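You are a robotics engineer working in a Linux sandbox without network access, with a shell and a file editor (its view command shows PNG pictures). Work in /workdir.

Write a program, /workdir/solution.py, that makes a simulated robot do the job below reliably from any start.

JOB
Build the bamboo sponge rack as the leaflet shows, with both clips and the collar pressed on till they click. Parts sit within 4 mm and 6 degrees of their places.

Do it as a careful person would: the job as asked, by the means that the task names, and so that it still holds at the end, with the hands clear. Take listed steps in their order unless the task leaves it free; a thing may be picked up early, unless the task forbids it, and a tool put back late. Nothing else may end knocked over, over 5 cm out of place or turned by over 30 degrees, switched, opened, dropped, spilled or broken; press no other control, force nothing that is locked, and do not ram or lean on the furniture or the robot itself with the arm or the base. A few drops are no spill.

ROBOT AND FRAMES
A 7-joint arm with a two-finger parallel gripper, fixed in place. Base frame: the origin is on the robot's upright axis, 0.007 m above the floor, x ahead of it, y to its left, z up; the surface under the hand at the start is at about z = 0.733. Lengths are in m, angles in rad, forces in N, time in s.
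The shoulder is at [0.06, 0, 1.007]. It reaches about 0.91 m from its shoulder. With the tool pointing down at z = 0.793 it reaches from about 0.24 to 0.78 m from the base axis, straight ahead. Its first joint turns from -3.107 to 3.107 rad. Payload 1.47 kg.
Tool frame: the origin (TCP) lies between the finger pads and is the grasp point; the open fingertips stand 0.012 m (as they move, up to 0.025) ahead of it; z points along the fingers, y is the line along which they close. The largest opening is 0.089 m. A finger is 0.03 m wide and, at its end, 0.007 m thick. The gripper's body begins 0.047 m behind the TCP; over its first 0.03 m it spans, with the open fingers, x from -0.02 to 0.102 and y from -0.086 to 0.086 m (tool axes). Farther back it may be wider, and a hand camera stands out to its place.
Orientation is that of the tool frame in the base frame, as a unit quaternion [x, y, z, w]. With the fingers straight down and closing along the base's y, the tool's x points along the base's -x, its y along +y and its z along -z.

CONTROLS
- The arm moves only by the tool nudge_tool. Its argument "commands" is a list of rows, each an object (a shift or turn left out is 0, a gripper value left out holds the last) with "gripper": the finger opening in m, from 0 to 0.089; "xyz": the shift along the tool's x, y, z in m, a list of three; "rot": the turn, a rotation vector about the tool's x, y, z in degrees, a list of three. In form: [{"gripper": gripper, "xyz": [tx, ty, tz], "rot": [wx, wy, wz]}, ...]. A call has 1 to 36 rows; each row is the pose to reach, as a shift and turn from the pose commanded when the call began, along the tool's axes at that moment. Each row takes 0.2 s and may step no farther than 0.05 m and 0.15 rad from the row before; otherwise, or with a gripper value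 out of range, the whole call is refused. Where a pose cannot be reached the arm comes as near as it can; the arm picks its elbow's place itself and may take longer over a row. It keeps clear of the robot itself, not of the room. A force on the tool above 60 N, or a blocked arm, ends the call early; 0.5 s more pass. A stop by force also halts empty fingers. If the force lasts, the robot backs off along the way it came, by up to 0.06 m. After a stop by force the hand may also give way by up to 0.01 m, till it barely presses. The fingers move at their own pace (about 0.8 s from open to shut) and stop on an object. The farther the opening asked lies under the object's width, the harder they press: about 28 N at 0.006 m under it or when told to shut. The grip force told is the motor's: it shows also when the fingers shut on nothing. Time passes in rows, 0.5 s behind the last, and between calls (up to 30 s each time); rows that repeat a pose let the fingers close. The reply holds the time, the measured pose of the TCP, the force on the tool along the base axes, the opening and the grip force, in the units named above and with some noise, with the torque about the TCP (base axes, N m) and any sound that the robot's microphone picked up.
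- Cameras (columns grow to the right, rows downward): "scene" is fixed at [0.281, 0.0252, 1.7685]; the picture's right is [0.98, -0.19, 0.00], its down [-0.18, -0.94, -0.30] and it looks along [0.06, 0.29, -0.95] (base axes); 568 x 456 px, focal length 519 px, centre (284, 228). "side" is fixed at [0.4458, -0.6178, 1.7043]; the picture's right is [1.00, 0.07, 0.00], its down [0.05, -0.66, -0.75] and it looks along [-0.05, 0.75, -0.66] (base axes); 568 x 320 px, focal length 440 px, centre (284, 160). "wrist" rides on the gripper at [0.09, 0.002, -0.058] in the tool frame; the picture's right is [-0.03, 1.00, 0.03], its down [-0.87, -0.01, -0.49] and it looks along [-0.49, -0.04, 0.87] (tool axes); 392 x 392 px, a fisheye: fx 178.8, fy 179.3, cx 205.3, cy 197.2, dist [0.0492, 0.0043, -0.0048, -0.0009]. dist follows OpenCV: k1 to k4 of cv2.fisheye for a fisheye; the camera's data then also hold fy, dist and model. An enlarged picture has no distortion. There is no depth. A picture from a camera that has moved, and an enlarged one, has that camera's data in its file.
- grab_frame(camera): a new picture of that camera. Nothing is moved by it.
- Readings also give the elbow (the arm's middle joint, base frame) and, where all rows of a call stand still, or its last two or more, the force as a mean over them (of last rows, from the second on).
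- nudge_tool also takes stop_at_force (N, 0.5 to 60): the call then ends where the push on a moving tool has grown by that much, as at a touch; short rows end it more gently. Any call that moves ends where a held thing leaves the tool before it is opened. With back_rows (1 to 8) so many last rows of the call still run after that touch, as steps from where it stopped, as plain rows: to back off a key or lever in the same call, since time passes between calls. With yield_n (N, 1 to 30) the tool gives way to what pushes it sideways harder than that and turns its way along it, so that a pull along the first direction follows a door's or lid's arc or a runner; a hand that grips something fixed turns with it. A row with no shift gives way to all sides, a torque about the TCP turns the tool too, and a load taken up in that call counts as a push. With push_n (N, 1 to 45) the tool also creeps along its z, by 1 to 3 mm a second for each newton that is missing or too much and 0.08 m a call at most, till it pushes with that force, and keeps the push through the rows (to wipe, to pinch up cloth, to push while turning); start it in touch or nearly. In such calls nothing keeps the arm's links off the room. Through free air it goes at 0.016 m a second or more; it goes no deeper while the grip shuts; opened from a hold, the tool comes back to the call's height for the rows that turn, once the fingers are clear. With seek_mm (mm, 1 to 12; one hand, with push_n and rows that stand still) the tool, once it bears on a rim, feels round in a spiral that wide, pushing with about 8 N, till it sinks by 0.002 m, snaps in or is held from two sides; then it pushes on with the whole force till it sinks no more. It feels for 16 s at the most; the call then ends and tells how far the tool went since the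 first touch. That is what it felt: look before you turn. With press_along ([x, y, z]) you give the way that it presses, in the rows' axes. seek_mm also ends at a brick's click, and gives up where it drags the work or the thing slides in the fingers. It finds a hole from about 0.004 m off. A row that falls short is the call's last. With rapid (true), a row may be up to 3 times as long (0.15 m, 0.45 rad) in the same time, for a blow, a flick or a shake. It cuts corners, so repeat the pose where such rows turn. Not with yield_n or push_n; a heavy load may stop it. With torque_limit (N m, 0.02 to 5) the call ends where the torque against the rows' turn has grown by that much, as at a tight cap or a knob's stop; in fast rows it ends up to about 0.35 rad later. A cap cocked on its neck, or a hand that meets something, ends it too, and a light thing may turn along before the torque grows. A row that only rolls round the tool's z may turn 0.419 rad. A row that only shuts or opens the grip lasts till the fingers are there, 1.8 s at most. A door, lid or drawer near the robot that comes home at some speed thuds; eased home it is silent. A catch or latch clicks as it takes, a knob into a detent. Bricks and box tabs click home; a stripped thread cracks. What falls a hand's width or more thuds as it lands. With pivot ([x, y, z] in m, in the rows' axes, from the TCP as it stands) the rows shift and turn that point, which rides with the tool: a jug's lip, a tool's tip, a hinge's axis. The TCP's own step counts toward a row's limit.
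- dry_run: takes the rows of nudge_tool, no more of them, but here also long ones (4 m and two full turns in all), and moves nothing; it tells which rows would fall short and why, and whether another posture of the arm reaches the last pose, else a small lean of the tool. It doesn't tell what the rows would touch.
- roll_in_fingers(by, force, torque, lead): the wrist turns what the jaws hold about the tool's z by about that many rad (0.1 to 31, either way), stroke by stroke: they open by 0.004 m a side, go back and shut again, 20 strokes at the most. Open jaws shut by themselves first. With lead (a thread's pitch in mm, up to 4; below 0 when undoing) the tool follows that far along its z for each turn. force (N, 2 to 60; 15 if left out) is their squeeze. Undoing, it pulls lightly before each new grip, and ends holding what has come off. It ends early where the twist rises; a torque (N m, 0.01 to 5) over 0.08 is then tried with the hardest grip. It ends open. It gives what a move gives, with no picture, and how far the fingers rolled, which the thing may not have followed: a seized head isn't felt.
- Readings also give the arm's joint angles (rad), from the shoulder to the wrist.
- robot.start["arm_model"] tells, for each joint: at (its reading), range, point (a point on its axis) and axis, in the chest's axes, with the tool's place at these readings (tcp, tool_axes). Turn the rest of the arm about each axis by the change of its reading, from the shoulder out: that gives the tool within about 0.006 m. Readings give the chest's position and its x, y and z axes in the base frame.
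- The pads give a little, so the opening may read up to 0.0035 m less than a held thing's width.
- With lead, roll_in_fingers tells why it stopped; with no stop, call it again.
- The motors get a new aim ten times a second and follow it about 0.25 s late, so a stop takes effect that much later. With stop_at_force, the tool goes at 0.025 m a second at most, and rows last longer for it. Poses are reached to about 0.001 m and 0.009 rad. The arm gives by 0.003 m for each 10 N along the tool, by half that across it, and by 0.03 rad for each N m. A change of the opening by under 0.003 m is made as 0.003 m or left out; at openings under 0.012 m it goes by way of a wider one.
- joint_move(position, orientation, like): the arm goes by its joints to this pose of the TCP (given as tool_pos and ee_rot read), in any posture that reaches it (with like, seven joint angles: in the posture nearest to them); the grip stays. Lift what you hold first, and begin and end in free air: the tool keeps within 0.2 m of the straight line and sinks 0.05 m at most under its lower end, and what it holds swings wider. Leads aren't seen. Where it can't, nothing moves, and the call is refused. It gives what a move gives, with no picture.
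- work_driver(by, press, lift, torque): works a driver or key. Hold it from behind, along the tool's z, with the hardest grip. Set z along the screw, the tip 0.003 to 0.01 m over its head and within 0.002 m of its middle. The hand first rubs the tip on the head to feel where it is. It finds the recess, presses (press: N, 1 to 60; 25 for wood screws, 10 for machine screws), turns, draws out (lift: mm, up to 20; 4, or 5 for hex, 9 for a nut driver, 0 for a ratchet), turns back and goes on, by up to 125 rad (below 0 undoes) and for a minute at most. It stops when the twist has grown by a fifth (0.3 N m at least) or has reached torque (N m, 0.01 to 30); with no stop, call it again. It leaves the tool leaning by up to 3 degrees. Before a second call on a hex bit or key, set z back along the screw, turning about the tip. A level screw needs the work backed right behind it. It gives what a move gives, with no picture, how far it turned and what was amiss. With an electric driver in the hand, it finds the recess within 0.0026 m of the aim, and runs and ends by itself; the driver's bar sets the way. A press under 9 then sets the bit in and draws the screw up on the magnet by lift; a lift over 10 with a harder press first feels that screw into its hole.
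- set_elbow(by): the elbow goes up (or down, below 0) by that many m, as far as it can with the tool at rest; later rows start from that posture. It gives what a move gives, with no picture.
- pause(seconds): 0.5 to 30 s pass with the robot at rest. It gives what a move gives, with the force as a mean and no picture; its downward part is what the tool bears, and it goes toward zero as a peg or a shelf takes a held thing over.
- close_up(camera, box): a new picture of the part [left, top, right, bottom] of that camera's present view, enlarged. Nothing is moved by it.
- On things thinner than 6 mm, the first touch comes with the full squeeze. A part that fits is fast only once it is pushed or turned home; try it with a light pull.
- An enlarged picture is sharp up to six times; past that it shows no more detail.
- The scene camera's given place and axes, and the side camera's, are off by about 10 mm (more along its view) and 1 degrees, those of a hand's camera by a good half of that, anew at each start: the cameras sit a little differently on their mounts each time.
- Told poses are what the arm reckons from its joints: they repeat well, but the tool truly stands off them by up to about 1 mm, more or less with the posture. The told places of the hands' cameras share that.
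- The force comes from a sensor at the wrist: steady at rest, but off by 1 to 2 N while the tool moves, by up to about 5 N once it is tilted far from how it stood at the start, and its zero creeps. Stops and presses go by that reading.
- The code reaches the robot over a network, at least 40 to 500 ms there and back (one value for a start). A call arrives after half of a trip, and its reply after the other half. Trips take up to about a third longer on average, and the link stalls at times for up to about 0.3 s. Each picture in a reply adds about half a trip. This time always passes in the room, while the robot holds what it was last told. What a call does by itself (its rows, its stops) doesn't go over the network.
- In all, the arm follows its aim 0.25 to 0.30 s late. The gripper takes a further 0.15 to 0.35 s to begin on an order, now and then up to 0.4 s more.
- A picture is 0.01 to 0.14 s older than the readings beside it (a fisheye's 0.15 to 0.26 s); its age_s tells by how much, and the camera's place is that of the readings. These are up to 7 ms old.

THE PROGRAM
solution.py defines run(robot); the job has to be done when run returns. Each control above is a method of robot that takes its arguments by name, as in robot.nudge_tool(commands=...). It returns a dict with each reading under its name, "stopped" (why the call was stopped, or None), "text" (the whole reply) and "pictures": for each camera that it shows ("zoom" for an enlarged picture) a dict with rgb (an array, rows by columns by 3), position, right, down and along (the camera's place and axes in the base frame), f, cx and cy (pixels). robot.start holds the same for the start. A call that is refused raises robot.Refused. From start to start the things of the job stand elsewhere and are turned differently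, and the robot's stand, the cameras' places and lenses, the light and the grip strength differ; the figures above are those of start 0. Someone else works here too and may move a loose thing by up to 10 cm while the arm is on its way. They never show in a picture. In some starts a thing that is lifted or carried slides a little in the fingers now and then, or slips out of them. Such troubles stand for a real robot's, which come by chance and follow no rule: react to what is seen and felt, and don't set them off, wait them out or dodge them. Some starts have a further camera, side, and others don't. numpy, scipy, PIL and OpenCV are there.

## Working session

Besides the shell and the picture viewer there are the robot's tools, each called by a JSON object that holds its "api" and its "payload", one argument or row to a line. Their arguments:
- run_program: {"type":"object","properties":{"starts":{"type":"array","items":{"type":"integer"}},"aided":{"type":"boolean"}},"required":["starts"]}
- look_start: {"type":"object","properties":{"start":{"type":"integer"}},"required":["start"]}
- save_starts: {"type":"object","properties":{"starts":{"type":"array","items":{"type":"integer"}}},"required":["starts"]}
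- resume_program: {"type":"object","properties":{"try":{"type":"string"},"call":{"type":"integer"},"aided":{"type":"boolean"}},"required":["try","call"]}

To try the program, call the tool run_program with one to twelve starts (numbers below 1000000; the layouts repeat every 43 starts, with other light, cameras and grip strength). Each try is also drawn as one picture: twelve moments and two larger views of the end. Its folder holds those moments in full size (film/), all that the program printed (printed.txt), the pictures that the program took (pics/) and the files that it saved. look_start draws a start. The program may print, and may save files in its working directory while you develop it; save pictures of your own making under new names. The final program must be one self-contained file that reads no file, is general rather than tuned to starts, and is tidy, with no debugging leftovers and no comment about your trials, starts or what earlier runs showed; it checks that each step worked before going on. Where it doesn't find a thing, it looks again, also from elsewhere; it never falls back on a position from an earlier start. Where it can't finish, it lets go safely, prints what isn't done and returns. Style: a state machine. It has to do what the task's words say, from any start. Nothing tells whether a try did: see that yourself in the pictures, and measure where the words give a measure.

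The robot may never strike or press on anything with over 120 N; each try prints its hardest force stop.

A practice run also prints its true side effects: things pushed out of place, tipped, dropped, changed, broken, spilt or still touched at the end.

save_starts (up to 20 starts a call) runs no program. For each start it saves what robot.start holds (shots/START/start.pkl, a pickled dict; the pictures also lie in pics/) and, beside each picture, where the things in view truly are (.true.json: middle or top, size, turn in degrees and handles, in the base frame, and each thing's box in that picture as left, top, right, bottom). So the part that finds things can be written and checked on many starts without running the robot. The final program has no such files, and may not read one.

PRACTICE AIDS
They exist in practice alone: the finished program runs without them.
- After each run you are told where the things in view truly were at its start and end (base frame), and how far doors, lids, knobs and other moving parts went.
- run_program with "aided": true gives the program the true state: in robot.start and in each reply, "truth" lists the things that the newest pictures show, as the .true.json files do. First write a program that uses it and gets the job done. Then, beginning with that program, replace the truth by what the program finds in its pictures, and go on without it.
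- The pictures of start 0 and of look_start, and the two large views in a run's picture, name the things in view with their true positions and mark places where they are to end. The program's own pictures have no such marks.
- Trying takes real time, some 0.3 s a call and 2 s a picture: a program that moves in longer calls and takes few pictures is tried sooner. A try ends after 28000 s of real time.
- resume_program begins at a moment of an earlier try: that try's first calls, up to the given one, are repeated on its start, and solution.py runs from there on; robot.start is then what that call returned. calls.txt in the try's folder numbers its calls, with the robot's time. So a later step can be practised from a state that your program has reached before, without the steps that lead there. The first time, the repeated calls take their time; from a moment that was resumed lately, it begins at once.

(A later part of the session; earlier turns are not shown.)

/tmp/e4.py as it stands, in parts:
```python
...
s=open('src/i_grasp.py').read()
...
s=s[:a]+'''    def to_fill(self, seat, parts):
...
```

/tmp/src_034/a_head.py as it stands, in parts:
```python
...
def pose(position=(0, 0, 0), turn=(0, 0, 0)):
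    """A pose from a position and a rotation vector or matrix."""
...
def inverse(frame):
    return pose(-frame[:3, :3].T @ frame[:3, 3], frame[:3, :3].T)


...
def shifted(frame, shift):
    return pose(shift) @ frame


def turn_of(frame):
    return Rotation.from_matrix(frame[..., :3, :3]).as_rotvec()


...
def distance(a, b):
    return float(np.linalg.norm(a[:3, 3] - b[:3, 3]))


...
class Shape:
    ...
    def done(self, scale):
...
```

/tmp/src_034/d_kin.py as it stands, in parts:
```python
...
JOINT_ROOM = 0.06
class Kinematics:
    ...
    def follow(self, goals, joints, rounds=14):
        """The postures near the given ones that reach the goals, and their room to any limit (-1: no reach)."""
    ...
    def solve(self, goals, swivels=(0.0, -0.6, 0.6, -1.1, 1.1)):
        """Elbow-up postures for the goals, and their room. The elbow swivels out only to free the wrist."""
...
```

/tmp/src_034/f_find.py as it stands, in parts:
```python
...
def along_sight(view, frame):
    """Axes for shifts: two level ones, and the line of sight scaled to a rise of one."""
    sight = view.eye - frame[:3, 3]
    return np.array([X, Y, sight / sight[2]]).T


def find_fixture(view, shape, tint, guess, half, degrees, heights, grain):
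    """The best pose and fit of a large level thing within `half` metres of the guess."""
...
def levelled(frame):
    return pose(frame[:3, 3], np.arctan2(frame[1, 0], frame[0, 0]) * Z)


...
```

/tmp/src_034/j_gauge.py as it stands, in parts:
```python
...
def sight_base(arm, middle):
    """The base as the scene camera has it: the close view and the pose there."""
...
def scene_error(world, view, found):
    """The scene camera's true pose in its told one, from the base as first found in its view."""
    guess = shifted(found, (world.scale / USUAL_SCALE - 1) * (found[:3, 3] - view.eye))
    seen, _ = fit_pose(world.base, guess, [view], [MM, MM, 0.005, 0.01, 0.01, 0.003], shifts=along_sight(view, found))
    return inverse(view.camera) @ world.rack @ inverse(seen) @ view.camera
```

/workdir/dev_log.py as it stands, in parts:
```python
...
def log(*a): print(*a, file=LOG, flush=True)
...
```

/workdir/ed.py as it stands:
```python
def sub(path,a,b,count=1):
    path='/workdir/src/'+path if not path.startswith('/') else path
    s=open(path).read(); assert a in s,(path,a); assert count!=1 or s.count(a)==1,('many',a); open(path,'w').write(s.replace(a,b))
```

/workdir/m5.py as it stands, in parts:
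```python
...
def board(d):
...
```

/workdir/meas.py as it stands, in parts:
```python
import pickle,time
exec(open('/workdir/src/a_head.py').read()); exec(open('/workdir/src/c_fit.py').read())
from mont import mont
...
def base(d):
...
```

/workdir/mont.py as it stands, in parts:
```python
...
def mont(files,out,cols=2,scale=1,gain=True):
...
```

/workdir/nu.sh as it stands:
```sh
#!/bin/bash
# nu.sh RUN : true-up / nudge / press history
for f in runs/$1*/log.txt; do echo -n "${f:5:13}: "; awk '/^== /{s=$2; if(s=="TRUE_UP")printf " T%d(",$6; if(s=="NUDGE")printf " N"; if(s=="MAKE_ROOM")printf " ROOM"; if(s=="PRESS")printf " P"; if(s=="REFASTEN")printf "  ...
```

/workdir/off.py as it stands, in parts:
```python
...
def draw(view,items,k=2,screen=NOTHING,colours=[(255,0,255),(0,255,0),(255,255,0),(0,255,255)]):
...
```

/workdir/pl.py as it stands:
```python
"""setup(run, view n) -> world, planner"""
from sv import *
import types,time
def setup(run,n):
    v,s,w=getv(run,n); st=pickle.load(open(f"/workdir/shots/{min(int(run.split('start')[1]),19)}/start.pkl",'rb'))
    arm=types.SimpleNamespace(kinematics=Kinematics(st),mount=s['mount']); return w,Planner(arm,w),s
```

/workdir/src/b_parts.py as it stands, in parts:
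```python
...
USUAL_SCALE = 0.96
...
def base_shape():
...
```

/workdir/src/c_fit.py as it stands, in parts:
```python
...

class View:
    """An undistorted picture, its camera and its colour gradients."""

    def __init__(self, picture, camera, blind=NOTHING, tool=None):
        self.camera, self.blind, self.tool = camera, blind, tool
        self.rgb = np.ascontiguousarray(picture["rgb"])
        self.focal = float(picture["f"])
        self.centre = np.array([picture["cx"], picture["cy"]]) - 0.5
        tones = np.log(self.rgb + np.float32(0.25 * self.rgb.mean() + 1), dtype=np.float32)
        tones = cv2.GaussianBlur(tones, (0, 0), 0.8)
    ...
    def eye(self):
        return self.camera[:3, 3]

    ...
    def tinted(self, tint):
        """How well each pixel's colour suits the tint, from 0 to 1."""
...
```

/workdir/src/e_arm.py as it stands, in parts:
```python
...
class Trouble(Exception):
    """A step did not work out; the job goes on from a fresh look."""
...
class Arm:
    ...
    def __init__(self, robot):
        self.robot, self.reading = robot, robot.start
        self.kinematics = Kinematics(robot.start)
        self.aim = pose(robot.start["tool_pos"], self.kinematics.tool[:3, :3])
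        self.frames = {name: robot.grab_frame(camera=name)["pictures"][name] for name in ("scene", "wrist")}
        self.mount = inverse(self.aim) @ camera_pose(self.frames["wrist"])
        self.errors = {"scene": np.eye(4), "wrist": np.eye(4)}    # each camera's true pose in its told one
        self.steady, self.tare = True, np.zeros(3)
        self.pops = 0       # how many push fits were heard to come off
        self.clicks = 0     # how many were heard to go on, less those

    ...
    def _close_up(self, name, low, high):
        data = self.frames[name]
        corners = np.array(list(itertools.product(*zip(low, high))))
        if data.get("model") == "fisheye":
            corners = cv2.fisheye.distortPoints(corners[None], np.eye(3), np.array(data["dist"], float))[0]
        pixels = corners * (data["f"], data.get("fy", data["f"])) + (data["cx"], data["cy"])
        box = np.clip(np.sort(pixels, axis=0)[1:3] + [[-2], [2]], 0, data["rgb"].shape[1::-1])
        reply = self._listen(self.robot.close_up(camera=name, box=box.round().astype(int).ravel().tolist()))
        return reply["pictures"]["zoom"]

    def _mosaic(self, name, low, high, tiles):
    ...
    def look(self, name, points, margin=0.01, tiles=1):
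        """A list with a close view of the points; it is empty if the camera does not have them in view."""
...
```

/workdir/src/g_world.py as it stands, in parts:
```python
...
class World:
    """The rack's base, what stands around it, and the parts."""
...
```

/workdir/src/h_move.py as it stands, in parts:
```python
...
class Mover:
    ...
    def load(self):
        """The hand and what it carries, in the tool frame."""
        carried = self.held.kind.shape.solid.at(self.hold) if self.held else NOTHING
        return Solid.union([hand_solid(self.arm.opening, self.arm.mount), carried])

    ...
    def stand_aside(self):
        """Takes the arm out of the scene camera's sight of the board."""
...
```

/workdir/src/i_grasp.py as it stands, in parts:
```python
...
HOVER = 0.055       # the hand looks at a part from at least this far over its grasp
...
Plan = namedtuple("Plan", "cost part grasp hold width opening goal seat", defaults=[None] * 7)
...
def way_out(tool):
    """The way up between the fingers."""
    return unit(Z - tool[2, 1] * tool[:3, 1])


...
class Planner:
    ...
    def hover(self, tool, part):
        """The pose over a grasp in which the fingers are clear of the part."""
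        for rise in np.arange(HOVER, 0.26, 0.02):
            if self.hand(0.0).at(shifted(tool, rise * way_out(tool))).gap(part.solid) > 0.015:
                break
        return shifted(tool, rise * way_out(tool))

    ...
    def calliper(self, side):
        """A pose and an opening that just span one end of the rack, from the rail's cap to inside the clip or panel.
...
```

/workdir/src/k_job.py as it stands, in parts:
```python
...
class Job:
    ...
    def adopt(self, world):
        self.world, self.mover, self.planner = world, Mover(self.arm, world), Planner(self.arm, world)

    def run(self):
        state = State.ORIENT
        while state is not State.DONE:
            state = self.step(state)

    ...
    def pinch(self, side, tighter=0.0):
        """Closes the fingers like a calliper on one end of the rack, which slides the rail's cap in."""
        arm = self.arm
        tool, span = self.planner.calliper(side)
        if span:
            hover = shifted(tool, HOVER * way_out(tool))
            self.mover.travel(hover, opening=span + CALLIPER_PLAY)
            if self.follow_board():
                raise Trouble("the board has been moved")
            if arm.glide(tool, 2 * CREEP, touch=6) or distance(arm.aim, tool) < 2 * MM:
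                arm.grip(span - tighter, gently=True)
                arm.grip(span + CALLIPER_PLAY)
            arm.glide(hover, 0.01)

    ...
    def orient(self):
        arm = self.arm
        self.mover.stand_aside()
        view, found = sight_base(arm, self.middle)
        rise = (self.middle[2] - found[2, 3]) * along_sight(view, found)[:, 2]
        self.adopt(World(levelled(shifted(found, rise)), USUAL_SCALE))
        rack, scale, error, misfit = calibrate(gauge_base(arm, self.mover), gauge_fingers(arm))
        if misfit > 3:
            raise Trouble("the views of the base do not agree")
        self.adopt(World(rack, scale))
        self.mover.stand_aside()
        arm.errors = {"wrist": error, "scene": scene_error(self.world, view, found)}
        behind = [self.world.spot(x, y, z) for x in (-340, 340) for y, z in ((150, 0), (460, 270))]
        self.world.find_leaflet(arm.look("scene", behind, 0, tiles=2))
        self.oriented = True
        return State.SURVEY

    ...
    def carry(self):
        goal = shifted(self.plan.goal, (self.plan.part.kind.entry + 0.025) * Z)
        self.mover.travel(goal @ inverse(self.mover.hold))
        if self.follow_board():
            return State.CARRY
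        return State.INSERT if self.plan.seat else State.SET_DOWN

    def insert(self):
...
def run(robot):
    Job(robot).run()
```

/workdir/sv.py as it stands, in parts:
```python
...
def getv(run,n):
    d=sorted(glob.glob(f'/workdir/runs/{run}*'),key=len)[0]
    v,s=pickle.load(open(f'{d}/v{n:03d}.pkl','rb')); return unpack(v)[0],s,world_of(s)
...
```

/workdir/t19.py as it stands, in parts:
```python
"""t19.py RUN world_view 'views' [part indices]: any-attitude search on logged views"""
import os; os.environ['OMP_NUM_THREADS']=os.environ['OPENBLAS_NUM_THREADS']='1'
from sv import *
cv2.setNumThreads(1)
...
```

```bash
cd /workdir; cat src/j_gauge.py; grep -v "^      t\|view\|follow\|board \[" runs/036_start9/log.txt | cut -c1-330 | head -14; ./nu.sh 036 | cut -c1-420 | sed 's/T[0-9]*//g; s/  */ /g'
```

```text
# ------------------------------------------------------------------------------------ calibration

def sight_base(arm, middle):
    """The base as the scene camera has it: the close view and the pose there."""
    shape = base_shape().done(USUAL_SCALE)
    whole, = arm.look("scene", [middle], 0.6)
    rough, _ = find_fixture(whole, shape, "dark", pose(middle), 0.35, range(0, 360, 3), (-0.03, 0, 0.03), 0.003)
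    for view in arm.look("scene", carry(rough, shape.corners), 0.03):
        yaws = [end + off for end in (0, 180) for off in range(-4, 5)]
        found, fit = find_fixture(view, shape, "dark", levelled(rough), 0.02, yaws, (-0.015, 0, 0.015), 0.0015)
        if fit.support > 0.4:
            return view, found
    raise Trouble("the rack's base is not to be seen")


def gauge_base(arm, mover):
    """Wrist views of the base from three sides, each with the pose fitted in it."""
    shape, guess = base_shape().done(USUAL_SCALE), mover.world.rack
    sides = [((160, 140, 120), (5, 15, 25)), ((80, 60, 100), (25, 35, 15)), ((0, 20, -20), (5, 15, 25))]
    bases = []
    for yaws, leans in sides[::-1 if arm.joints[6] > 0 else 1]:
        if not mover.view(guess[:3, 3], 0.31, yaws, leans):
            continue
        view, = arm.look("wrist", carry(guess, shape.corners), 0.015 if bases else 0.04, tiles=2)
        found, fit = find_fixture(view, shape, "dark", guess, 0.06, range(-4, 5), np.arange(-2, 3) * 0.011, 0.002)
        if fit.support > 0.35:
            guess = levelled(found)
            bases.append((view, found))
    if len(bases) < 2:
        raise Trouble("the wrist camera does not find the rack's base")
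    return bases


def gauge_fingers(arm):
    """Wrist views of the fingers at two openings, each with their shape and fitted pose."""
    hands = []
    for opening in (0.03, 0.07):
        arm.grip(opening)
        shape = finger_shape(arm.opening)
        view, = arm.look("wrist", carry(arm.aim, shape.points), 0.02)
        view.blind = NOTHING
        found, fit = find_fingers(view, shape)
        if fit.support > 0.45:
            hands.append((view, shape, found))
    arm.grip(WIDEST)
    if not hands:
        raise Trouble("the wrist camera does not find the fingers")
    return hands


def scene_error(world, view, found):
    """The scene camera's true pose in its told one, from the base as first found in its view."""
    guess = shifted(found, (world.scale / USUAL_SCALE - 1) * (found[:3, 3] - view.eye))
    seen, _ = fit_pose(world.base, guess, [view], [MM, MM, 0.005, 0.01, 0.01, 0.003], shifts=along_sight(view, found))
    return inverse(view.camera) @ world.rack @ inverse(seen) @ view.camera


== ORIENT real 1 sim 0.0
== SURVEY real 54 sim 34.1
    panel LOST;  panel LOST; holder LOST; holder [366.3 -44.2  19.7]T0; collar [282.3 -55.4   8.3]T0; l clip [226.4 -87.1  13.1]T83; l clip [229.3 -85.6  30.2]T87; slat [-310.8    9.2   10.6]T0; slat [-269.6    9.1   11.1]T0; slat [-229.2    9.1   10.1]T0; slat [-254.9   14.5   29.3]T0; h rail [-332.2    7.9    9.6]T0
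== CHOOSE real 1105 sim 159.2
   PLAN rail clip seat None cost 1.3 from [229.3 -85.6  30.2] to [318.9  38.7   8.8] w 45 open 61 lean [3.8 2.6] tcp [18.3 -0.   0.8]
== APPROACH real 1106 sim 159.2
   recheck scourer holder sure 0.47 n 303 moved [1.1 1.6 1.4][ 0.1 -0.  -0. ]
   recheck slat sure 0.62 n 85 moved [ -8.8  -5.1 -32.1][ -1.6 -22.9   1.1]
   recheck rail clip sure 0.04 n 70 moved [ 11.5  -0.5 -15.6][8.6 4.7 3.8]
   TROUBLE
== RECOVER real 1127 sim 201.1
== SURVEY real 1128 sim 205.3
   recheck scourer holder sure 0.41 n 335 moved [-1.3 -1.6 -1.4][-0.1  0.1  0. ]
   recheck brush collar sure 0.47 n 208 moved [  2.9  -1.9 -18.7][-1.6 -0.4  0. ]
036_start102/: (r-0.2)-0.6 0.0 g0.5 ROOM P+snap (r-1.6)-0.4 0.0 N (r-0.1)-0.7 0.0 (r0.2)-0.4 -0.1 g2.3 P+snap (r0.4)-0.2 -0.1 (r0.3)-0.2 0.0 (r0.5)-0.1 0.3 P+snap (r0.5)-0.1 0.2 INSP (r0.4)-0.1 0.2 FIN
036_start13/l: (r-0.6)-0.6 0.0 g0.9 P+snap (r-0.7)-0.6 0.0 (r-0.7)-0.4 0.4 g1.0 P+snap (r-0.9)-0.2 0.0 (r-0.7)-0.1 0.3 (r-0.6)-0.1 0.3 P+snap (r-0.5)-0.2 0.3 INSP (r-0.6)-0.2 0.4 FIN
036_start19/l: +snap (r-0.8)-0.4 0.0 +snap (r-0.3)-0.3 0.1 (r-0.3)-0.4 0.2 (r-0.3)-0.3 0.2 +snap (r-0.2)-0.2 0.2 INSP (r-0.4)-0.4 0.1 FIN
036_start45/l: (r0.8)-0.6 0.0 g-0.2 ROOM P+snap (r-1.6)-0.5 0.0 N (r-2.4)-0.1 0.6 g-1.6 ROOM (r-2.4)-0.3 0.7 g-1.8 ROOM (r-2.4)-0.3 0.7 g-1.8 ROOM (r-2.3)-0.3 0.8 g-1.8 ROOM
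036_start46/l: (r0.9)-0.5 0.0 g-0.2 ROOM P+snap+POP (r1.4)-0.4 0.0 g-0.5 ROOM P+snap (r4.1)3.1 0.0 N (r-0.1)0.2 0.0 (r-0.2)0.1 0.5 g0.8 ROOM P+snap (r0.8)0.2 0.7 (r0.7)0.2 0.5 (r0.7)0.0 0.6 P+snap (r0.9)0.2 0.7 INSP (r0.9)0.2 0.8 FIN
036_start50/l: (r0.9)-0.6 0.0 g-0.5 ROOM P+snap+POP (r1.9)-0.2 0.0 g-1.0 ROOM P+snap (r-0.2)-0.4 0.0 (r-0.3)-0.6 1.3 g-0.5 ROOM P+snap+POP (r-4.3)-0.1 0.5 N (r0.6)-0.1 0.6 g1.3 ROOM P+snap (r0.6)-0.0 0.8 (r0.7)-0.1 1.1 (r0.7)-0.1 0.9 P+snap (r0.7)-0.2 0.9 INSP (r0.7)-0.0 0.9 FIN
036_start55/l: (r-0.2)-0.9 0.0 g0.2 ROOM P+snap (r0.0)-0.5 0.0 (r-0.4)-0.5 0.8 g-0.1 ROOM P+snap (r0.0)-0.3 0.5 (r-0.1)-0.4 0.5 (r-0.1)-0.4 0.0 P+snap (r-0.1)-0.3 0.3 INSP (r-0.1)-0.3 0.5 FIN
036_start57/l: (r0.8)-0.0 0.0 g0.1 ROOM P+snap (r-0.4)-0.4 0.0 (r-0.5)-0.5 0.8 g0.0 ROOM P+snap (r0.3)-0.3 0.8 (r0.5)-0.1 0.8 (r0.5)-0.2 0.7 P+snap (r0.3)-0.3 0.3 INSP (r0.3)-0.3 0.5 FIN
036_start58/l: 
036_start59/l: (r-0.5)-1.4 0.0 g0.1 ROOM P+snap (r1.2)0.7 0.0 N (r-0.2)-0.5 0.0 (r0.2)-0.4 -0.2 g2.3 P+snap (r0.2)-0.4 0.4 (r0.1)-0.4 0.2 (r0.2)-0.1 0.2 P+snap (r0.2)-0.4 0.2 INSP (r0.3)-0.5 0.2 FIN
036_start61/l: (r0.6)0.4 0.0 g1.0 P+snap (r0.6)0.2 0.0 (r0.6)-0.0 1.4 g0.9 P+snap+POP (r-4.7)-0.1 0.4 N (r0.7)0.0 0.3 g2.1 P+snap+POP+snap (r-1.1)0.1 -0.3 (r-1.1)0.1 -0.2 (r-0.9)-0.0 -0.1 P+snap (r-0.5)-0.1 0.3 INSP (r-0.5)-0.1 0.2 FIN
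036_start9/lo: 
```

```bash
cd /workdir && ls runs/036_start58/pics | head -8; ls runs/036_start9/pics | head -30 | tr '\n' ' '; grep -n "def find_base" -A 32 src/*.py | cut -d- -f3-
```

```text
000_scene.json
000_scene.png
000_side.json
000_side.png
000_wrist.json
000_wrist.png
001_scene.json
001_scene.png
000_scene.json 000_scene.png 000_side.json 000_side.png 000_wrist.json 000_wrist.png 001_scene.json 001_scene.png 002_wrist.json 002_wrist.png 005_zoom.json 005_zoom.png 006_zoom.json 006_zoom.png 010_zoom.json 010_zoom.png 011_zoom.json 011_zoom.png 012_zoom.json 012_zoom.png 013_zoom.json 013_zoom.png 017_zoom.json 017_zoom.png 018_zoom.json 018_zoom.png 019_zoom.json 019_zoom.png 020_zoom.json 020_zoom.png 
```

```bash
cd /workdir && cat sv.py | head -30; grep "view [0-9]" runs/036_start9/log.txt | head -12 | tr -s ' \n' ' '; python3 sv.py 036_start9 520 2 3 4 5 9 12; grep -n "def find_fixture" -A 30 src/*.py | cut -d- -f3-;  grep -n "^def calibrate" -A 42 src/*.py | cut -d- -f3-
```

```text
"""sv.py RUN n n n : overlays of logged views (the world as it stood at the NEXT view)"""
from off import *
def world_of(s):
    w=World(s['rack'],s['scale']); w.leaflet=Solid(*s['leaflet'])
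    for p,q,P,i in zip(w.parts,w.seats,s['poses'],s['seats']): p.pose,q.part=P,None if i is None else w.parts[i]
    return w
def getv(run,n):
    d=sorted(glob.glob(f'/workdir/runs/{run}*'),key=len)[0]
    v,s=pickle.load(open(f'{d}/v{n:03d}.pkl','rb')); return unpack(v)[0],s,world_of(s)
if __name__=='__main__':
    ims=[]; size=int(sys.argv[2])
    for n in map(int,sys.argv[3:]):
        v,s,w=getv(sys.argv[1],n)
        try: _,s2,w=getv(sys.argv[1],n+1)
        except Exception: s2=s
        if s['held'] is not None and v.tool is not None: w.parts[s['held']].pose=v.tool@(s2['hold'] if s2['held']==s['held'] else s['hold'])
        ims.append(draw(v,[(w.base,w.rack,2)]+[(p.kind.shape,p.pose,int(p not in w.loose())) for p in w.known()],size/max(v.rgb.shape),w.screen()))
    mont(ims,'/tmp/m.png',min(len(ims),1600//size),1,False)
 view 1 scene (456, 568) view 2 scene (456, 568) view 3 wrist (784, 668) view 4 wrist (591, 783) view 5 wrist (784, 602) view 6 wrist (392, 392) view 7 wrist (392, 392) view 8 scene (912, 1056) view 9 scene (456, 568) view 10 scene (1368, 1320) view 11 wrist (772, 784) view 12 wrist (772, 784) src/f_find.py:145:def find_fixture(view, shape, tint, guess, half, degrees, heights, grain):
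    """The best pose and fit of a large level thing within `half` metres of the guess."""
    shifts = along_sight(view, guess)
    leads = []
    for height in heights:
        chart = Chart(view, shape, shifted(guess, height * shifts[:, 2]), (half, half), grain)
        leads += chart.match(tint, yawed(0 * X, degrees), 2)
    fits = []
    for _, lead in sorted(leads, key=lambda lead: -lead[0])[:4]:
        spread = np.array([grain, grain, 0.015 * distance(view.camera, lead), 0.012, 0.012, 0.015])
        lead, _ = fit_pose(shape, lead, [view], spread, shifts=along_sight(view, lead), tries=60)
        fits.append(fit_pose(shape, lead, [view], spread * [0.5, 0.5, 0.5, 1, 1, 0.5], shifts=along_sight(view, lead)))
    return max(fits, key=lambda found: found[1].support, default=(guess, Fit(None, 0.0, 0)))


def find_fingers(view, shape):
    """The pose and fit of the fingers in a view whose camera is not yet calibrated."""
    axes, spread = view.camera[:3, :3], [0.003, 0.003, 0.005, 0.01, 0.01, 0.01]
    offsets = itertools.product((-8, 0, 8), (-8, 0, 8), (-24, -12, 0, 12, 24))
    leads = [fit_pose(shape, shifted(view.tool, axes @ offset * MM), [view], spread, shifts=axes, tries=60)
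             for offset in offsets]
    return fit_pose(shape, max(leads, key=lambda lead: lead[1].support * lead[1].count)[0], [view], spread, shifts=axes)


def levelled(frame):
    return pose(frame[:3, 3], np.arctan2(frame[1, 0], frame[0, 0]) * Z)


def calibrate(bases, hands):
    """The rack's pose, the parts' scale, the wrist camera's error and the misfit in pixels.

src/f_find.py:173:def calibrate(bases, hands):
    """The rack's pose, the parts' scale, the wrist camera's error and the misfit in pixels.

    `bases` holds (view, pose of the base as fitted at the usual scale), `hands` (view, fingers' shape, fitted pose).
    """
    shape = base_shape().done(USUAL_SCALE)
    guess = levelled(bases[0][1])

    def rack(values):
        return guess @ pose(values[:3], values[3] * Z)

    def misses(values):
        sized = rack(values) @ np.diag([1 + values[4]] * 3 + [1])
        out = [values[5:8] / 0.004, values[8:11] / 0.008]
        for view, points, fitted, true in ([(view, shape.points[::10], at, sized) for view, at in bases]
                                           + [(view, hand.points[::2], at, view.tool) for view, hand, at in hands]):
            seen = view.project(carry(fitted, points))
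            front = inverse(view.camera @ pose(values[5:8], values[8:11]))
            out.append((view.pixels(carry(front @ true, points)) - seen)[view.holds(seen)].ravel())
        return np.concatenate(out)

    solved = least_squares(misses, np.zeros(11), x_scale=0.01)
    values = solved.x
    return rack(values), USUAL_SCALE * (1 + values[4]), pose(values[5:8], values[8:11]), float(np.std(solved.fun))
```

View /tmp/m.png

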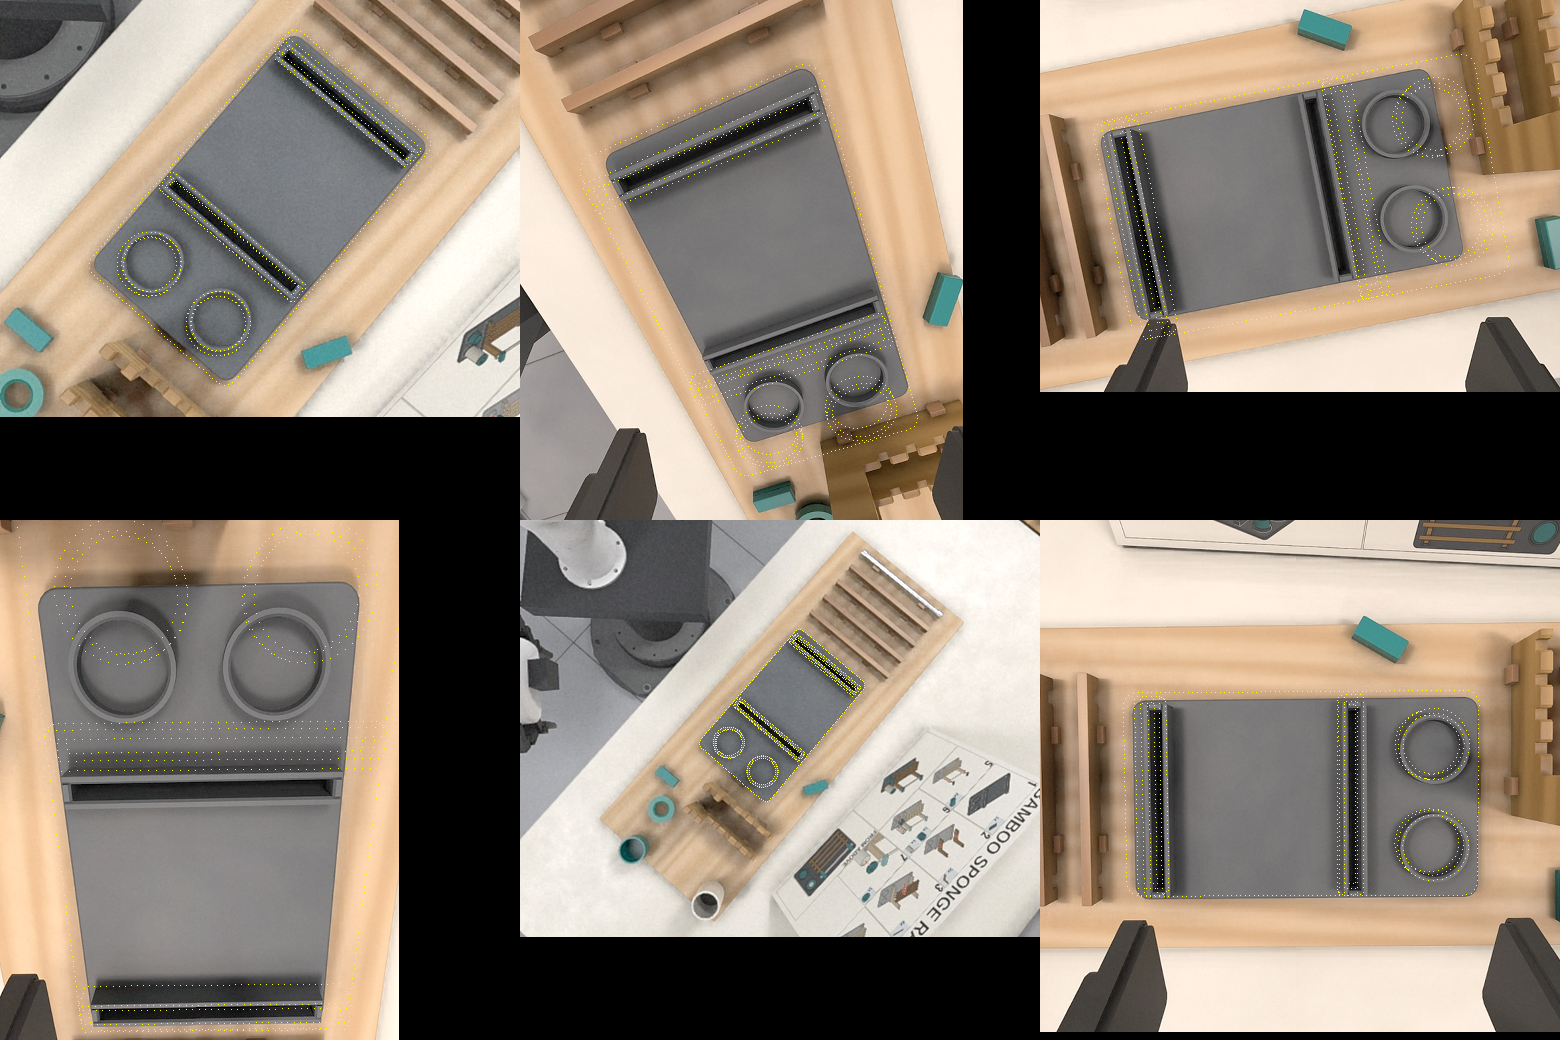

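```bash
cd /workdir && cat > /tmp/t7.py <<'E'
import sys; sys.path.insert(0,'/workdir')
from sv import *
r=sys.argv[1]; shape=base_shape().done(USUAL_SCALE); v,s,w=getv(r,1); middle=s['rack'][:3,3]
rough,fit=find_fixture(v, shape, "dark", pose(middle), 0.35, range(0, 360, 3), (-0.03, 0, 0.03), 0.003); print(middle,rough[:3,3],fit.support)
v2=getv(r,2)[0]
found, fit = find_fixture(v2, shape, "dark", levelled(rough), 0.02, [end + off for end in (0, 180) for off in range(-4, 5)], (-0.015, 0, 0.015), 0.0015); print(found[:3,3],fit.support)
mont([draw(v,[(shape,rough,2)],.9),draw(v2,[(shape,found,2)],.9),cv2.resize(np.repeat((v.tinted('dark')*255).astype('uint8')[...,None],3,2),None,fx=.9,fy=.9)],'/tmp/m.png',3,1,False)
E
python3 /tmp/t7.py 036_start58; grep -n "^class Chart" -A 58 src/f_find.py | cut -d- -f2-
```

```text
[0.54 0.12 0.75] [ 0.5  -0.15  0.75] 0.3193110809554263
[ 0.51 -0.16  0.72] 0.36761382135663206
3:class Chart:
    """A view's edges, sorted by direction, and its colours, laid out on a level plane about a cell."""

    def __init__(self, view, shape, cell, half, grain):
        self.view, self.shape, self.cell, self.grain = view, shape, cell, grain
        self.half, self.border = np.ceil(np.divide(half, grain)).astype(int), int(1.3 * shape.radius / grain)
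        reach = self.half + self.border
        xs, ys = [(np.arange(-2 * n, 2 * n + 2) - 0.5) * grain / 2 for n in reach]
        spots = carry(cell, np.stack([*np.meshgrid(xs, ys), np.zeros((len(ys), len(xs)))], -1))
        self.pixels = view.project(spots).astype(np.float32)
        du, dv = [cv2.remap(slope, self.pixels, None, cv2.INTER_LINEAR) for slope in view.slopes]
        rise = np.sqrt((du ** 2 + dv ** 2).sum(2))
        rise = np.maximum(rise - 0.8 * view.faint, 0) * (rise > 0.7 * cv2.dilate(rise, np.ones((3, 3))))
        gy, gx = [du * d[..., :1] + dv * d[..., 1:] for d in np.gradient(self.pixels, axis=(0, 1))]
        double = np.arctan2(2 * (gx * gy).sum(2), (gx ** 2 - gy ** 2).sum(2))
        self.edges = []
        for k in range(12):
            layer = rise / (rise + view.faint) * np.clip(4 * np.cos(double - k * np.pi / 6) - 2.5, 0, 1)
            layer = cv2.dilate(layer.astype(np.float32), np.ones((2, 2)))[1::2, 1::2]
            self.edges.append((100 * (layer - 0.5 * cv2.blur(layer, (7, 7)))).astype(np.int16))

    def match(self, tint, attitudes, count):
        """The best few (score, pose) of a shape whose origin lies in the cell, in any of the attitudes."""
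        colour = (100 * cv2.remap(self.view.tinted(tint), self.pixels[::2, ::2], None, cv2.INTER_LINEAR)).astype(np.int16)
        eye = carry(inverse(self.cell), self.view.eye)
        columns, rows = 2 * self.half + 1
        best, which = np.full((rows, columns), -1, np.float32), np.zeros((rows, columns), int)

        def flat(points):
            return (eye[:2] + (points - eye)[:, :2] * eye[2] / (eye[2] - points[:, 2:])) / self.grain

        def mean_under(spots, layers):
            total = np.zeros((rows, columns), np.int16)
            spots = np.clip(np.round(spots).astype(int), -self.border, self.border) + self.border
            for (u, v), layer in zip(spots.tolist(), layers):
                total += layer[v:v + rows, u:u + columns]
            return total * np.float32(0.01 / len(spots))

        body = 0.85 * self.shape.skin[:20]
        for number, attitude in enumerate(attitudes):
            points, tangents, _ = self.shape.edges_from(carry(inverse(attitude), eye))
            spots = flat(carry(attitude, points))
            ways = flat(carry(attitude, points + MM * tangents)) - spots
            bins = np.round(np.arctan2(ways[:, 0], -ways[:, 1]) * 12 / np.pi).astype(int) % 12
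            shares = np.cumsum((np.bincount(bins)[bins] + 3.0) ** -0.6)
            some = np.searchsorted(shares, (np.arange(80) + 0.5) / 80 * shares[-1])
            score = mean_under(spots[some], [self.edges[k] for k in bins[some]])
            score *= np.minimum(1, 0.1 + 1.3 * mean_under(flat(carry(attitude, body)), itertools.repeat(colour)))
            which[score > best] = number
            np.maximum(best, score, out=best)
        peaks = np.argwhere((best == cv2.dilate(best, np.ones((7, 7)))) & (best > 0.08))
        peaks = sorted(peaks.tolist(), key=lambda peak: -best[peak[0], peak[1]])[:count]
        return [(float(best[v, u]), self.cell @ shifted(attitudes[which[v, u]], [*((u, v) - self.half) * self.grain, 0]))
                for v, u in peaks]


class Traces:
    """How far each spot of a view is, for each direction, from an edge of a tint that nothing known accounts for."""
```

View /tmp/m.png

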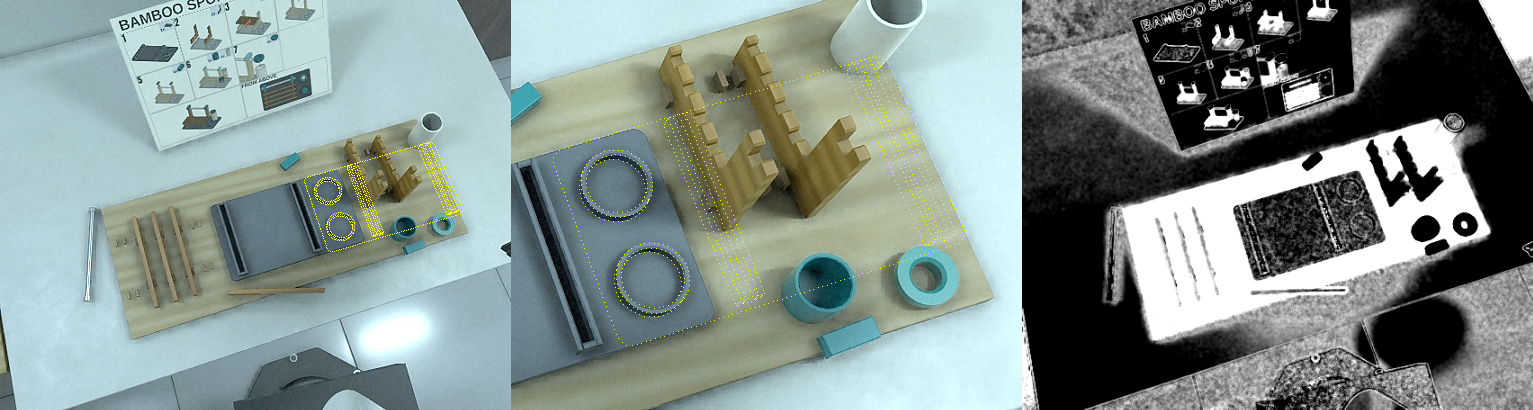

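```bash
cd /workdir && cat > /tmp/t8.py <<'E'
import numpy as np,cv2,json,glob,pickle
np.set_printoptions(precision=2,suppress=True,linewidth=160)
def f(c): l=np.log(np.array(c,float)+4); return np.array([l[0]-l[2],l[1]-l[0]])
def bright(im):
    p=cv2.blur(im,(5,5)).reshape(-1,3); s=p.min(1); return np.median(p[(s>np.percentile(s,70))&(p.max(1)<250)|(s==np.percentile(s,70))],0)
R={}
for d in sorted(glob.glob('shots/*'),key=lambda d:int(d[6:])):
    st=pickle.load(open(d+'/start.pkl','rb')); row={}
    for cam in ('scene','wrist'):
        im=st['pictures'][cam]['rgb']; b=f(bright(im)); R.setdefault(cam+' bright',[]).append(np.r_[b,b])
        T=json.load(open(glob.glob(d+f'/pics/*{cam}*.true.json')[0])); T=T if isinstance(T,list) else T['things']
        for t in T:
            if t['name'] in('rack base','rail clip','slat','rack leaflet') and t.get('box'):
                l,tp,r,bt=t['box']; x,y=int((l+r)/2),int((tp+bt)/2); k={'rack base':14,'rack leaflet':40}.get(t['name'],0)
                if cam=='wrist' and t['name']!='rack base': continue
                c=np.median(im[max(0,y-k):y+k+1,max(0,x-k):x+k+1].reshape(-1,3),0); R.setdefault(cam+' '+t['name'],[]).append(np.r_[f(c),f(c)-b])
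for k,v in R.items(): v=np.array(v); print(k,len(v),'raw',np.percentile(v[:,:2],[3,50,97],axis=0).T.ravel(),'balanced',np.percentile(v[:,2:],[3,50,97],axis=0).T.ravel())
E
python3 /tmp/t8.py
```

```text
scene bright 80 raw [-0.13  0.03  0.21 -0.09  0.01  0.12] balanced [-0.13  0.03  0.21 -0.09  0.01  0.12]
scene slat 320 raw [ 0.29  0.54  1.3  -0.45 -0.22 -0.09] balanced [ 0.29  0.51  1.2  -0.44 -0.24 -0.15]
scene rail clip 160 raw [-1.25 -0.86 -0.39  0.42  0.86  1.17] balanced [-1.3  -0.88 -0.47  0.4   0.85  1.18]
scene rack base 65 raw [-0.3  -0.1   0.06 -0.04  0.07  0.2 ] balanced [-0.2  -0.14 -0.04  0.01  0.06  0.1 ]
wrist bright 80 raw [-0.13  0.03  0.16 -0.08  0.01  0.09] balanced [-0.13  0.03  0.16 -0.08  0.01  0.09]
wrist rack base 65 raw [-0.28 -0.15  0.02 -0.    0.07  0.17] balanced [-0.23 -0.16 -0.08  0.04  0.07  0.11]
scene rack leaflet 8 raw [ 0.03  0.07  0.13 -0.07  0.01  0.05] balanced [-0.02  0.03  0.05 -0.02 -0.01  0.  ]
```

```bash
cd /workdir && cat > /tmp/e6.py <<'E'
from ed import sub
sub('c_fit.py','''class View:
''','''def white_balance(rgb):
    """The gains that take a camera's colour cast away; the brightest things in its view, such as the table, are white."""
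    colours = cv2.blur(rgb, (5, 5)).reshape(-1, 3)
    colours = colours[colours.max(1) <= max(250, np.median(colours.max(1)))]
    white = np.median(colours[colours.min(1) >= np.percentile(colours.min(1), 70)], 0) + 1
    return np.maximum(white.min() / white, 0.75)


class View:
''')
sub('e_arm.py','''        self.mount = inverse(self.aim)''','''        self.gains = {name: white_balance(frame["rgb"]) for name, frame in self.frames.items()}
        self.mount = inverse(self.aim)''')
sub('e_arm.py','''        return reply["pictures"]["zoom"]
''','''        picture = reply["pictures"]["zoom"]
        return {**picture, "rgb": (picture["rgb"] * self.gains[name]).round().astype(np.uint8)}
''')
sub('/workdir/sv.py',"""v,s=pickle.load(open(f'{d}/v{n:03d}.pkl','rb')); return""","""v,s=pickle.load(open(f'{d}/v{n:03d}.pkl','rb'))
    if int(run[:3])<=36 and os.path.exists(d+'/pics/002_wrist.png'): v[0]['rgb']=(v[0]['rgb']*white_balance(cv2.imread(d+('/pics/001_scene.png' if v[0]['tool'] is None else '/pics/002_wrist.png'))[...,::-1])).round().astype('uint8')
    return""")
sub('/workdir/sv.py',"from off import *","import os\nfrom off import *")
E
PYTHONPATH=. python3 /tmp/e6.py; cat > /tmp/t9.py <<'E'
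import os; os.environ['OMP_NUM_THREADS']=os.environ['OPENBLAS_NUM_THREADS']='1'
import sys; sys.path.insert(0,'/workdir')
from sv import *
cv2.setNumThreads(1)
def one(r):
    shape=base_shape().done(USUAL_SCALE); v,s,w=getv(r,1); middle=s['rack'][:3,3]; t=time.time()
    rough,fit=find_fixture(v, shape, "dark", pose(middle), 0.35, range(0, 360, 3), (-0.03, 0, 0.03), 0.003); o=f'{r} scene {fit.support:.2f}'
    if '58' in r: return o
    for n in (3,4,5):
        v,s,w=getv(r,n)
        if n==3: guess=g0=s['rack']
        if v.rgb.shape[0]==392: break
        a,fa=find_fixture(v, shape, "dark", guess, 0.06, range(-4, 5), np.arange(-6, 7) * 0.01, 0.002); o+=f' | {fa.support:.2f} dz {(a-g0)[2,3]*1e3:.0f}'; guess=levelled(a)
    return o+f' {time.time()-t:.0f}s'
from multiprocessing import Pool
R=[d[5:] for d in sorted(glob.glob('runs/036*')+glob.glob('runs/034_start[18]*')+glob.glob('runs/025_start[147]*'))]
with Pool(2) as p:
    for o in p.imap(one,R): print(o,flush=True)
E
python3 /tmp/t9.py
```

```text
025_start12 scene 0.59 | 0.67 dz 8 | 0.62 dz 8 | 0.64 dz 8 5s
025_start14 scene 0.55 | 0.58 dz -1 | 0.63 dz -3 | 0.67 dz -2 5s
025_start15 scene 0.56 | 0.68 dz -3 | 0.64 dz -5 | 0.65 dz -3 5s
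025_start4 scene 0.57 | 0.61 dz -6 | 0.64 dz -4 | 0.68 dz -6 6s
025_start7 scene 0.55 | 0.65 dz -15 | 0.63 dz -14 | 0.67 dz -15 6s
034_start11 scene 0.58 | 0.73 dz -3 | 0.69 dz -4 | 0.73 dz -3 6s
034_start13 scene 0.63 | 0.61 dz -6 | 0.60 dz -6 | 0.63 dz -6 5s
034_start17 scene 0.56 | 0.66 dz -14 | 0.65 dz -13 | 0.72 dz -13 5s
034_start19 scene 0.55 | 0.67 dz 10 | 0.66 dz 9 | 0.72 dz 11 6s
034_start8 scene 0.57 | 0.67 dz -11 | 0.70 dz -13 | 0.69 dz -11 6s
036_start102 scene 0.57 | 0.63 dz -3 | 0.63 dz -6 | 0.61 dz -3 5s
036_start13 scene 0.63 | 0.61 dz -6 | 0.61 dz -6 | 0.63 dz -6 6s
036_start19 scene 0.55 | 0.67 dz 10 | 0.67 dz 9 | 0.72 dz 10 5s
036_start45 scene 0.62 | 0.63 dz -9 | 0.64 dz -8 | 0.67 dz -9 6s
036_start46 scene 0.55 | 0.68 dz -10 | 0.69 dz -12 | 0.74 dz -10 5s
036_start50 scene 0.54 | 0.68 dz -6 | 0.62 dz -6 | 0.67 dz -6 5s
036_start55 scene 0.55 | 0.66 dz -8 | 0.63 dz -7 | 0.64 dz -9 6s
036_start57 scene 0.54 | 0.63 dz 11 | 0.65 dz 10 | 0.62 dz 11 6s
036_start58 scene 0.56
036_start59 scene 0.56 | 0.68 dz -3 | 0.70 dz -2 | 0.71 dz -3 5s
036_start61 scene 0.51 | 0.63 dz 10 | 0.61 dz 10 | 0.66 dz 10 6s
036_start9 scene 0.53 | 0.74 dz -40 | 0.72 dz -44 | 0.72 dz -39 5s
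```

```bash
cd /workdir && cat > /tmp/e7.py <<'E'
from ed import sub
sub('j_gauge.py','''def sight_base(arm, middle):
    """The base as the scene camera has it: the close view and the pose there."""
    shape = base_shape().done(USUAL_SCALE)
    whole, = arm.look("scene", [middle], 0.6)
''','''def sight_base(arm, camera, middle):
    """The rough pose of the base, sought all about a spot at the guessed height of the board."""
    shape = base_shape().done(USUAL_SCALE)
    whole, = arm.look(camera, [middle], 0.6)
''')
sub('j_gauge.py','''    for view in arm.look("scene", carry(rough''','''    for view in arm.look(camera, carry(rough''')
sub('j_gauge.py','''            return view, found
''','''            return levelled(shifted(found, (middle[2] - found[2, 3]) * along_sight(view, found)[:, 2]))
''')
sub('j_gauge.py','''np.arange(-2, 3) * 0.011, 0.002)
        if fit.support > 0.35:''','''np.arange(-7, 8) * 0.01, 0.002)
        if fit.support > 0.47:''')
s=open('src/j_gauge.py').read()
s=s[:s.index('def scene_error')]+'''def scene_error(arm, world):
    """The scene camera's true pose in its told one, from where it shows the base."""
    for view in arm.look("scene", carry(world.rack, world.base.corners), 0.07):
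        seen, fit = find_fixture(view, world.base, "dark", world.rack, 0.08, range(-4, 5), np.arange(-3, 4) * 0.02,
                                 0.0015)
        if fit.support > 0.4:
            return inverse(view.camera) @ world.rack @ inverse(seen) @ view.camera
    raise Trouble("the scene camera does not show the rack's base")


'''
open('src/j_gauge.py','w').write(s)
sub('k_job.py','''        arm = self.arm
        self.mover.stand_aside()
        view, found = sight_base(arm, self.middle)
        rise = (self.middle[2] - found[2, 3]) * along_sight(view, found)[:, 2]
        self.adopt(World(levelled(shifted(found, rise)), USUAL_SCALE))
''','''        arm = self.arm
        arm.errors = dict.fromkeys(arm.errors, np.eye(4))
        from_above = self.troubles % 2 and self.mover.view(self.middle, 0.5, range(0, 360, 45))
        if not from_above:
            self.mover.stand_aside()
        self.adopt(World(sight_base(arm, "wrist" if from_above else "scene", self.middle), USUAL_SCALE))
''')
sub('k_job.py','scene_error(self.world, view, found)','scene_error(arm, self.world)')
sub('f_find.py','(-24, -12, 0, 12, 24)','range(-36, 37, 12)')
E
PYTHONPATH=. python3 /tmp/e7.py; python3 - <<'E'
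import sys; sys.path.insert(0,'/workdir')
from sv import *
np.set_printoptions(precision=0,suppress=True,linewidth=170)
E={}
for d in glob.glob('runs/02[2-5]*')+glob.glob('runs/03[46]*'):
    S=sorted(glob.glob(d+'/state_*'))
    if S and d!='runs/036_start9': s=pickle.load(open(S[0],'rb'))[1]; E[d.split('start')[1]]=np.r_[s['errors']['wrist'][:3,3]*1e3,np.degrees(turn_of(s['errors']['wrist']))*10,s['errors']['scene'][:3,3]*1e3,np.degrees(turn_of(s['errors']['scene']))*10,carry(s['errors']['scene'],Z)[:2]*1e3]
A=np.array(list(E.values())); print(len(A),A.std(0),abs(A).max(0),E['9'],sep='\n')
E
grep -B3 -A1 "TROUBLE" runs/036_start45/log.txt | grep -v view | cut -c1-200 | sed -n 1,22p; grep -B4 -m1 TROUBLE runs/036_start102/log.txt | cut -c1-220; sed -n 25,67p src/d_kin.py
```

```text
25
[ 4.  3.  7.  4.  4.  4.  7.  6. 11.  6.  8.  6. 13. 12.]
[ 8.  6. 22.  8.  9.  7. 24. 16. 26. 16. 17. 14. 25. 31.]
[ -0.  -0. -22.   6.  -3.  -0. -12.   9.  19.   9.  17.  -8.  17.  -7.]
      t 554.6 at [-340.2   76.6   75.5] F [-0.2  0.8  0.4] w 27.3  
      t 559.0 at [-341.2   77.    30.3] F [-0.3  0.7  0.4] w 27.3  
      t 565.6 at [-338.6   77.3   30.3] F [ 1.3 -1.6  1.1] w 16.0  
   TROUBLE
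== RECOVER real 946 sim 565.6
--
      t 641.1 at [-346.4   23.   211.3] F [ 0.3  0.6 -0.5] w 11.1  
      t 643.1 at [-224.6   53.7  207.7] F [ 4.2 -1.1  1.2] w 0.0 STOP the held thing left the tool ['stopped: the held thing left the tool; the commanded pose is now the measured one']
      t 644.5 at [-232.2   51.   208.9] F [-0.1  0.7  0.3] w 0.0  
   TROUBLE
== RECOVER real 1023 sim 644.5
--
== CHOOSE real 1091 sim 679.0
   PLAN cloth rail seat 6 cost 4.3 from [-191.3   84.7    7. ] to [-39.8  54.9 128.7] w 11 open 17 lean [21.1 16.1] tcp [-5.1  6.5 24.4]
== APPROACH real 1091 sim 679.0
   TROUBLE
== RECOVER real 1091 sim 679.0
--
   drift rail clip -0.5
   drift rail clip 0.0
== NUDGE real 1341 sim 953.8
   TROUBLE
      t 381.7 at [ 281.7 -120.7  243.6] F [-0.3  0.5 -1.3] w 26.7  
== CHOOSE real 792 sim 381.7
   PLAN slat seat 5 cost 3.9 from [ 256.4 -114.2   98.7] to [-40.5 -62.7  56. ] w 9 open 25 lean [45.  45.2] tcp [-13.3  -0.   18.9]
== APPROACH real 793 sim 381.7
   TROUBLE
        for angles, axis, point, skew in zip(joints.T[..., None, None] - self.home[:, None, None, None],
                                             self.axes, self.points, self.skews):
            axes.append(frames[:, :3, :3] @ axis)
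            points.append(frames[:, :3, :3] @ point + frames[:, :3, 3])
            step[:, :3, :3] = np.eye(3) + np.sin(angles) * skew + (1 - np.cos(angles)) * (skew @ skew)
            step[:, :3, 3] = point - step[:, :3, :3] @ point
            frames = frames @ step
        return frames @ self.tool, np.stack(axes, 1), np.stack(points, 1)

    def follow(self, goals, joints, rounds=14):
        """The postures near the given ones that reach the goals, and their room to any limit (-1: no reach)."""
        joints = np.array(np.broadcast_to(joints, (len(goals), 7)))
        for _ in range(rounds):
            tools, axes, points = self.forward(joints)
            miss = np.c_[goals[:, :3, 3] - tools[:, :3, 3],
                         0.3 * turn_of(goals[:, :3, :3] @ tools[:, :3, :3].transpose(0, 2, 1))]
            rates = np.concatenate([np.cross(axes, tools[:, None, :3, 3] - points), 0.3 * axes], 2)
            rates[:, 2] = 0
            step = (rates @ np.linalg.solve(rates.transpose(0, 2, 1) @ rates + 1e-4 * np.eye(6), miss[..., None]))[..., 0]
            joints += step / np.maximum(1, np.abs(step).max(1, keepdims=True) / 0.5)
            joints[:, 3] = np.maximum(joints[:, 3], 0.4)
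        room = np.minimum(joints - self.limits[:, 0], self.limits[:, 1] - joints).min(1)
        room = np.minimum(room, joints[:, 3] - 0.4)
        return joints, np.where(np.linalg.norm(miss, axis=1) < MM, room, -1)

    def solve(self, goals, swivels=(0.0, -0.6, 0.6, -1.1, 1.1)):
        """Elbow-up postures for the goals, and their room. The elbow swivels out only to free the wrist."""
        wrist = goals[:, :3, 3] - 0.25 * goals[:, :3, 2] - self.shoulder
        joints = np.tile([0, 0.4, swivels[0], 1.6, 0, 1.1, 0], (len(goals), 1))
        joints[:, 0] = np.arctan2(wrist[:, 1], wrist[:, 0]) - 0.7 * swivels[0]
        rest = self.forward(joints)[0][:, :3, :3].transpose(0, 2, 1) @ goals[:, :3, :3]
        joints[:, 6] = np.arctan2(rest[:, 1, 0] - rest[:, 0, 1], rest[:, 0, 0] + rest[:, 1, 1])
        joints = self.follow(goals, joints)[0]
        joints[:, ::2] = (joints[:, ::2] + np.pi) % (2 * np.pi) - np.pi
        joints, room = self.follow(goals, joints, 3)
        cramped = np.flatnonzero((room > -1) & (room < 2 * JOINT_ROOM))
        if len(cramped) and swivels[1:]:
            others, more = self.solve(goals[cramped], swivels[1:])
            better = more > room[cramped]
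            joints[cramped[better]], room[cramped[better]] = others[better], more[better]
        return joints, room
```

```bash
cd /workdir && cat > /tmp/t10.py <<'E'
import sys; sys.path.insert(0,'/workdir')
from pl import *
import subprocess
np.set_printoptions(precision=2,suppress=True,linewidth=170)
def at(run,pat):
    return int(subprocess.getoutput(f"awk '/{pat}/{{print v; exit}} /^   view/{{v=$2}}' runs/{run}/log.txt"))+1
def diag(P,T,H):
    K=P.arm.kinematics; j,r=K.solve(np.array([T,H])); f=K.follow(np.array([H,shifted(T,HOVER*Z)]),j[0]); print(distance(T,H),j,r,'follow',f[0][0],f[1])
w,P,s=setup('036_start45',at('036_start45','NUDGE')); T,_=P.calliper(-1); diag(P,T,shifted(T,HOVER*way_out(T)))
for run,pat in (('036_start45','APPROACH.*679.0'),('036_start102','APPROACH.*381.7')):
    w,P,s=setup(run,at(run,pat)); p=Plan(*s['plan']); part=w.parts[p.part]; T=part.pose@p.grasp; diag(P,T,P.hover(T,part))
print(P.arm.kinematics.limits.T,JOINT_ROOM)
E
python3 /tmp/t10.py
```

```text
0.05499999999999997 [[ 1.1   0.92  0.    0.86 -0.24  1.47  0.43]
 [ 1.13  1.09  0.    0.4  -0.24  1.76  0.38]] [ 0.46 -1.  ] follow [ 1.13  1.09  0.    0.4  -0.24  1.76  0.38] [-1.    0.17]
0.05500000000000002 [[ 1.21  1.2   0.    0.74 -0.39  1.23 -2.23]
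 [ 1.23  1.31  0.    0.4  -0.37  1.45 -2.31]] [ 0.34 -1.  ] follow [ 1.23  1.31  0.    0.4  -0.37  1.45 -2.31] [-1.   0.3]
0.13500000000000006 [[ 0.4   0.96  0.    0.95 -0.1   2.01 -0.13]
 [ 0.41  1.06  0.    0.4  -0.13  2.46 -0.18]] [ 0.55 -1.  ] follow [ 0.41  1.06  0.    0.4  -0.13  2.46 -0.18] [-1.    0.43]
[[-3.05 -2.02 -3.05 -0.05 -3.05 -1.66 -3.05]
 [ 3.05  2.06  3.05  3.16  3.05  3.11  3.05]] 0.06
```

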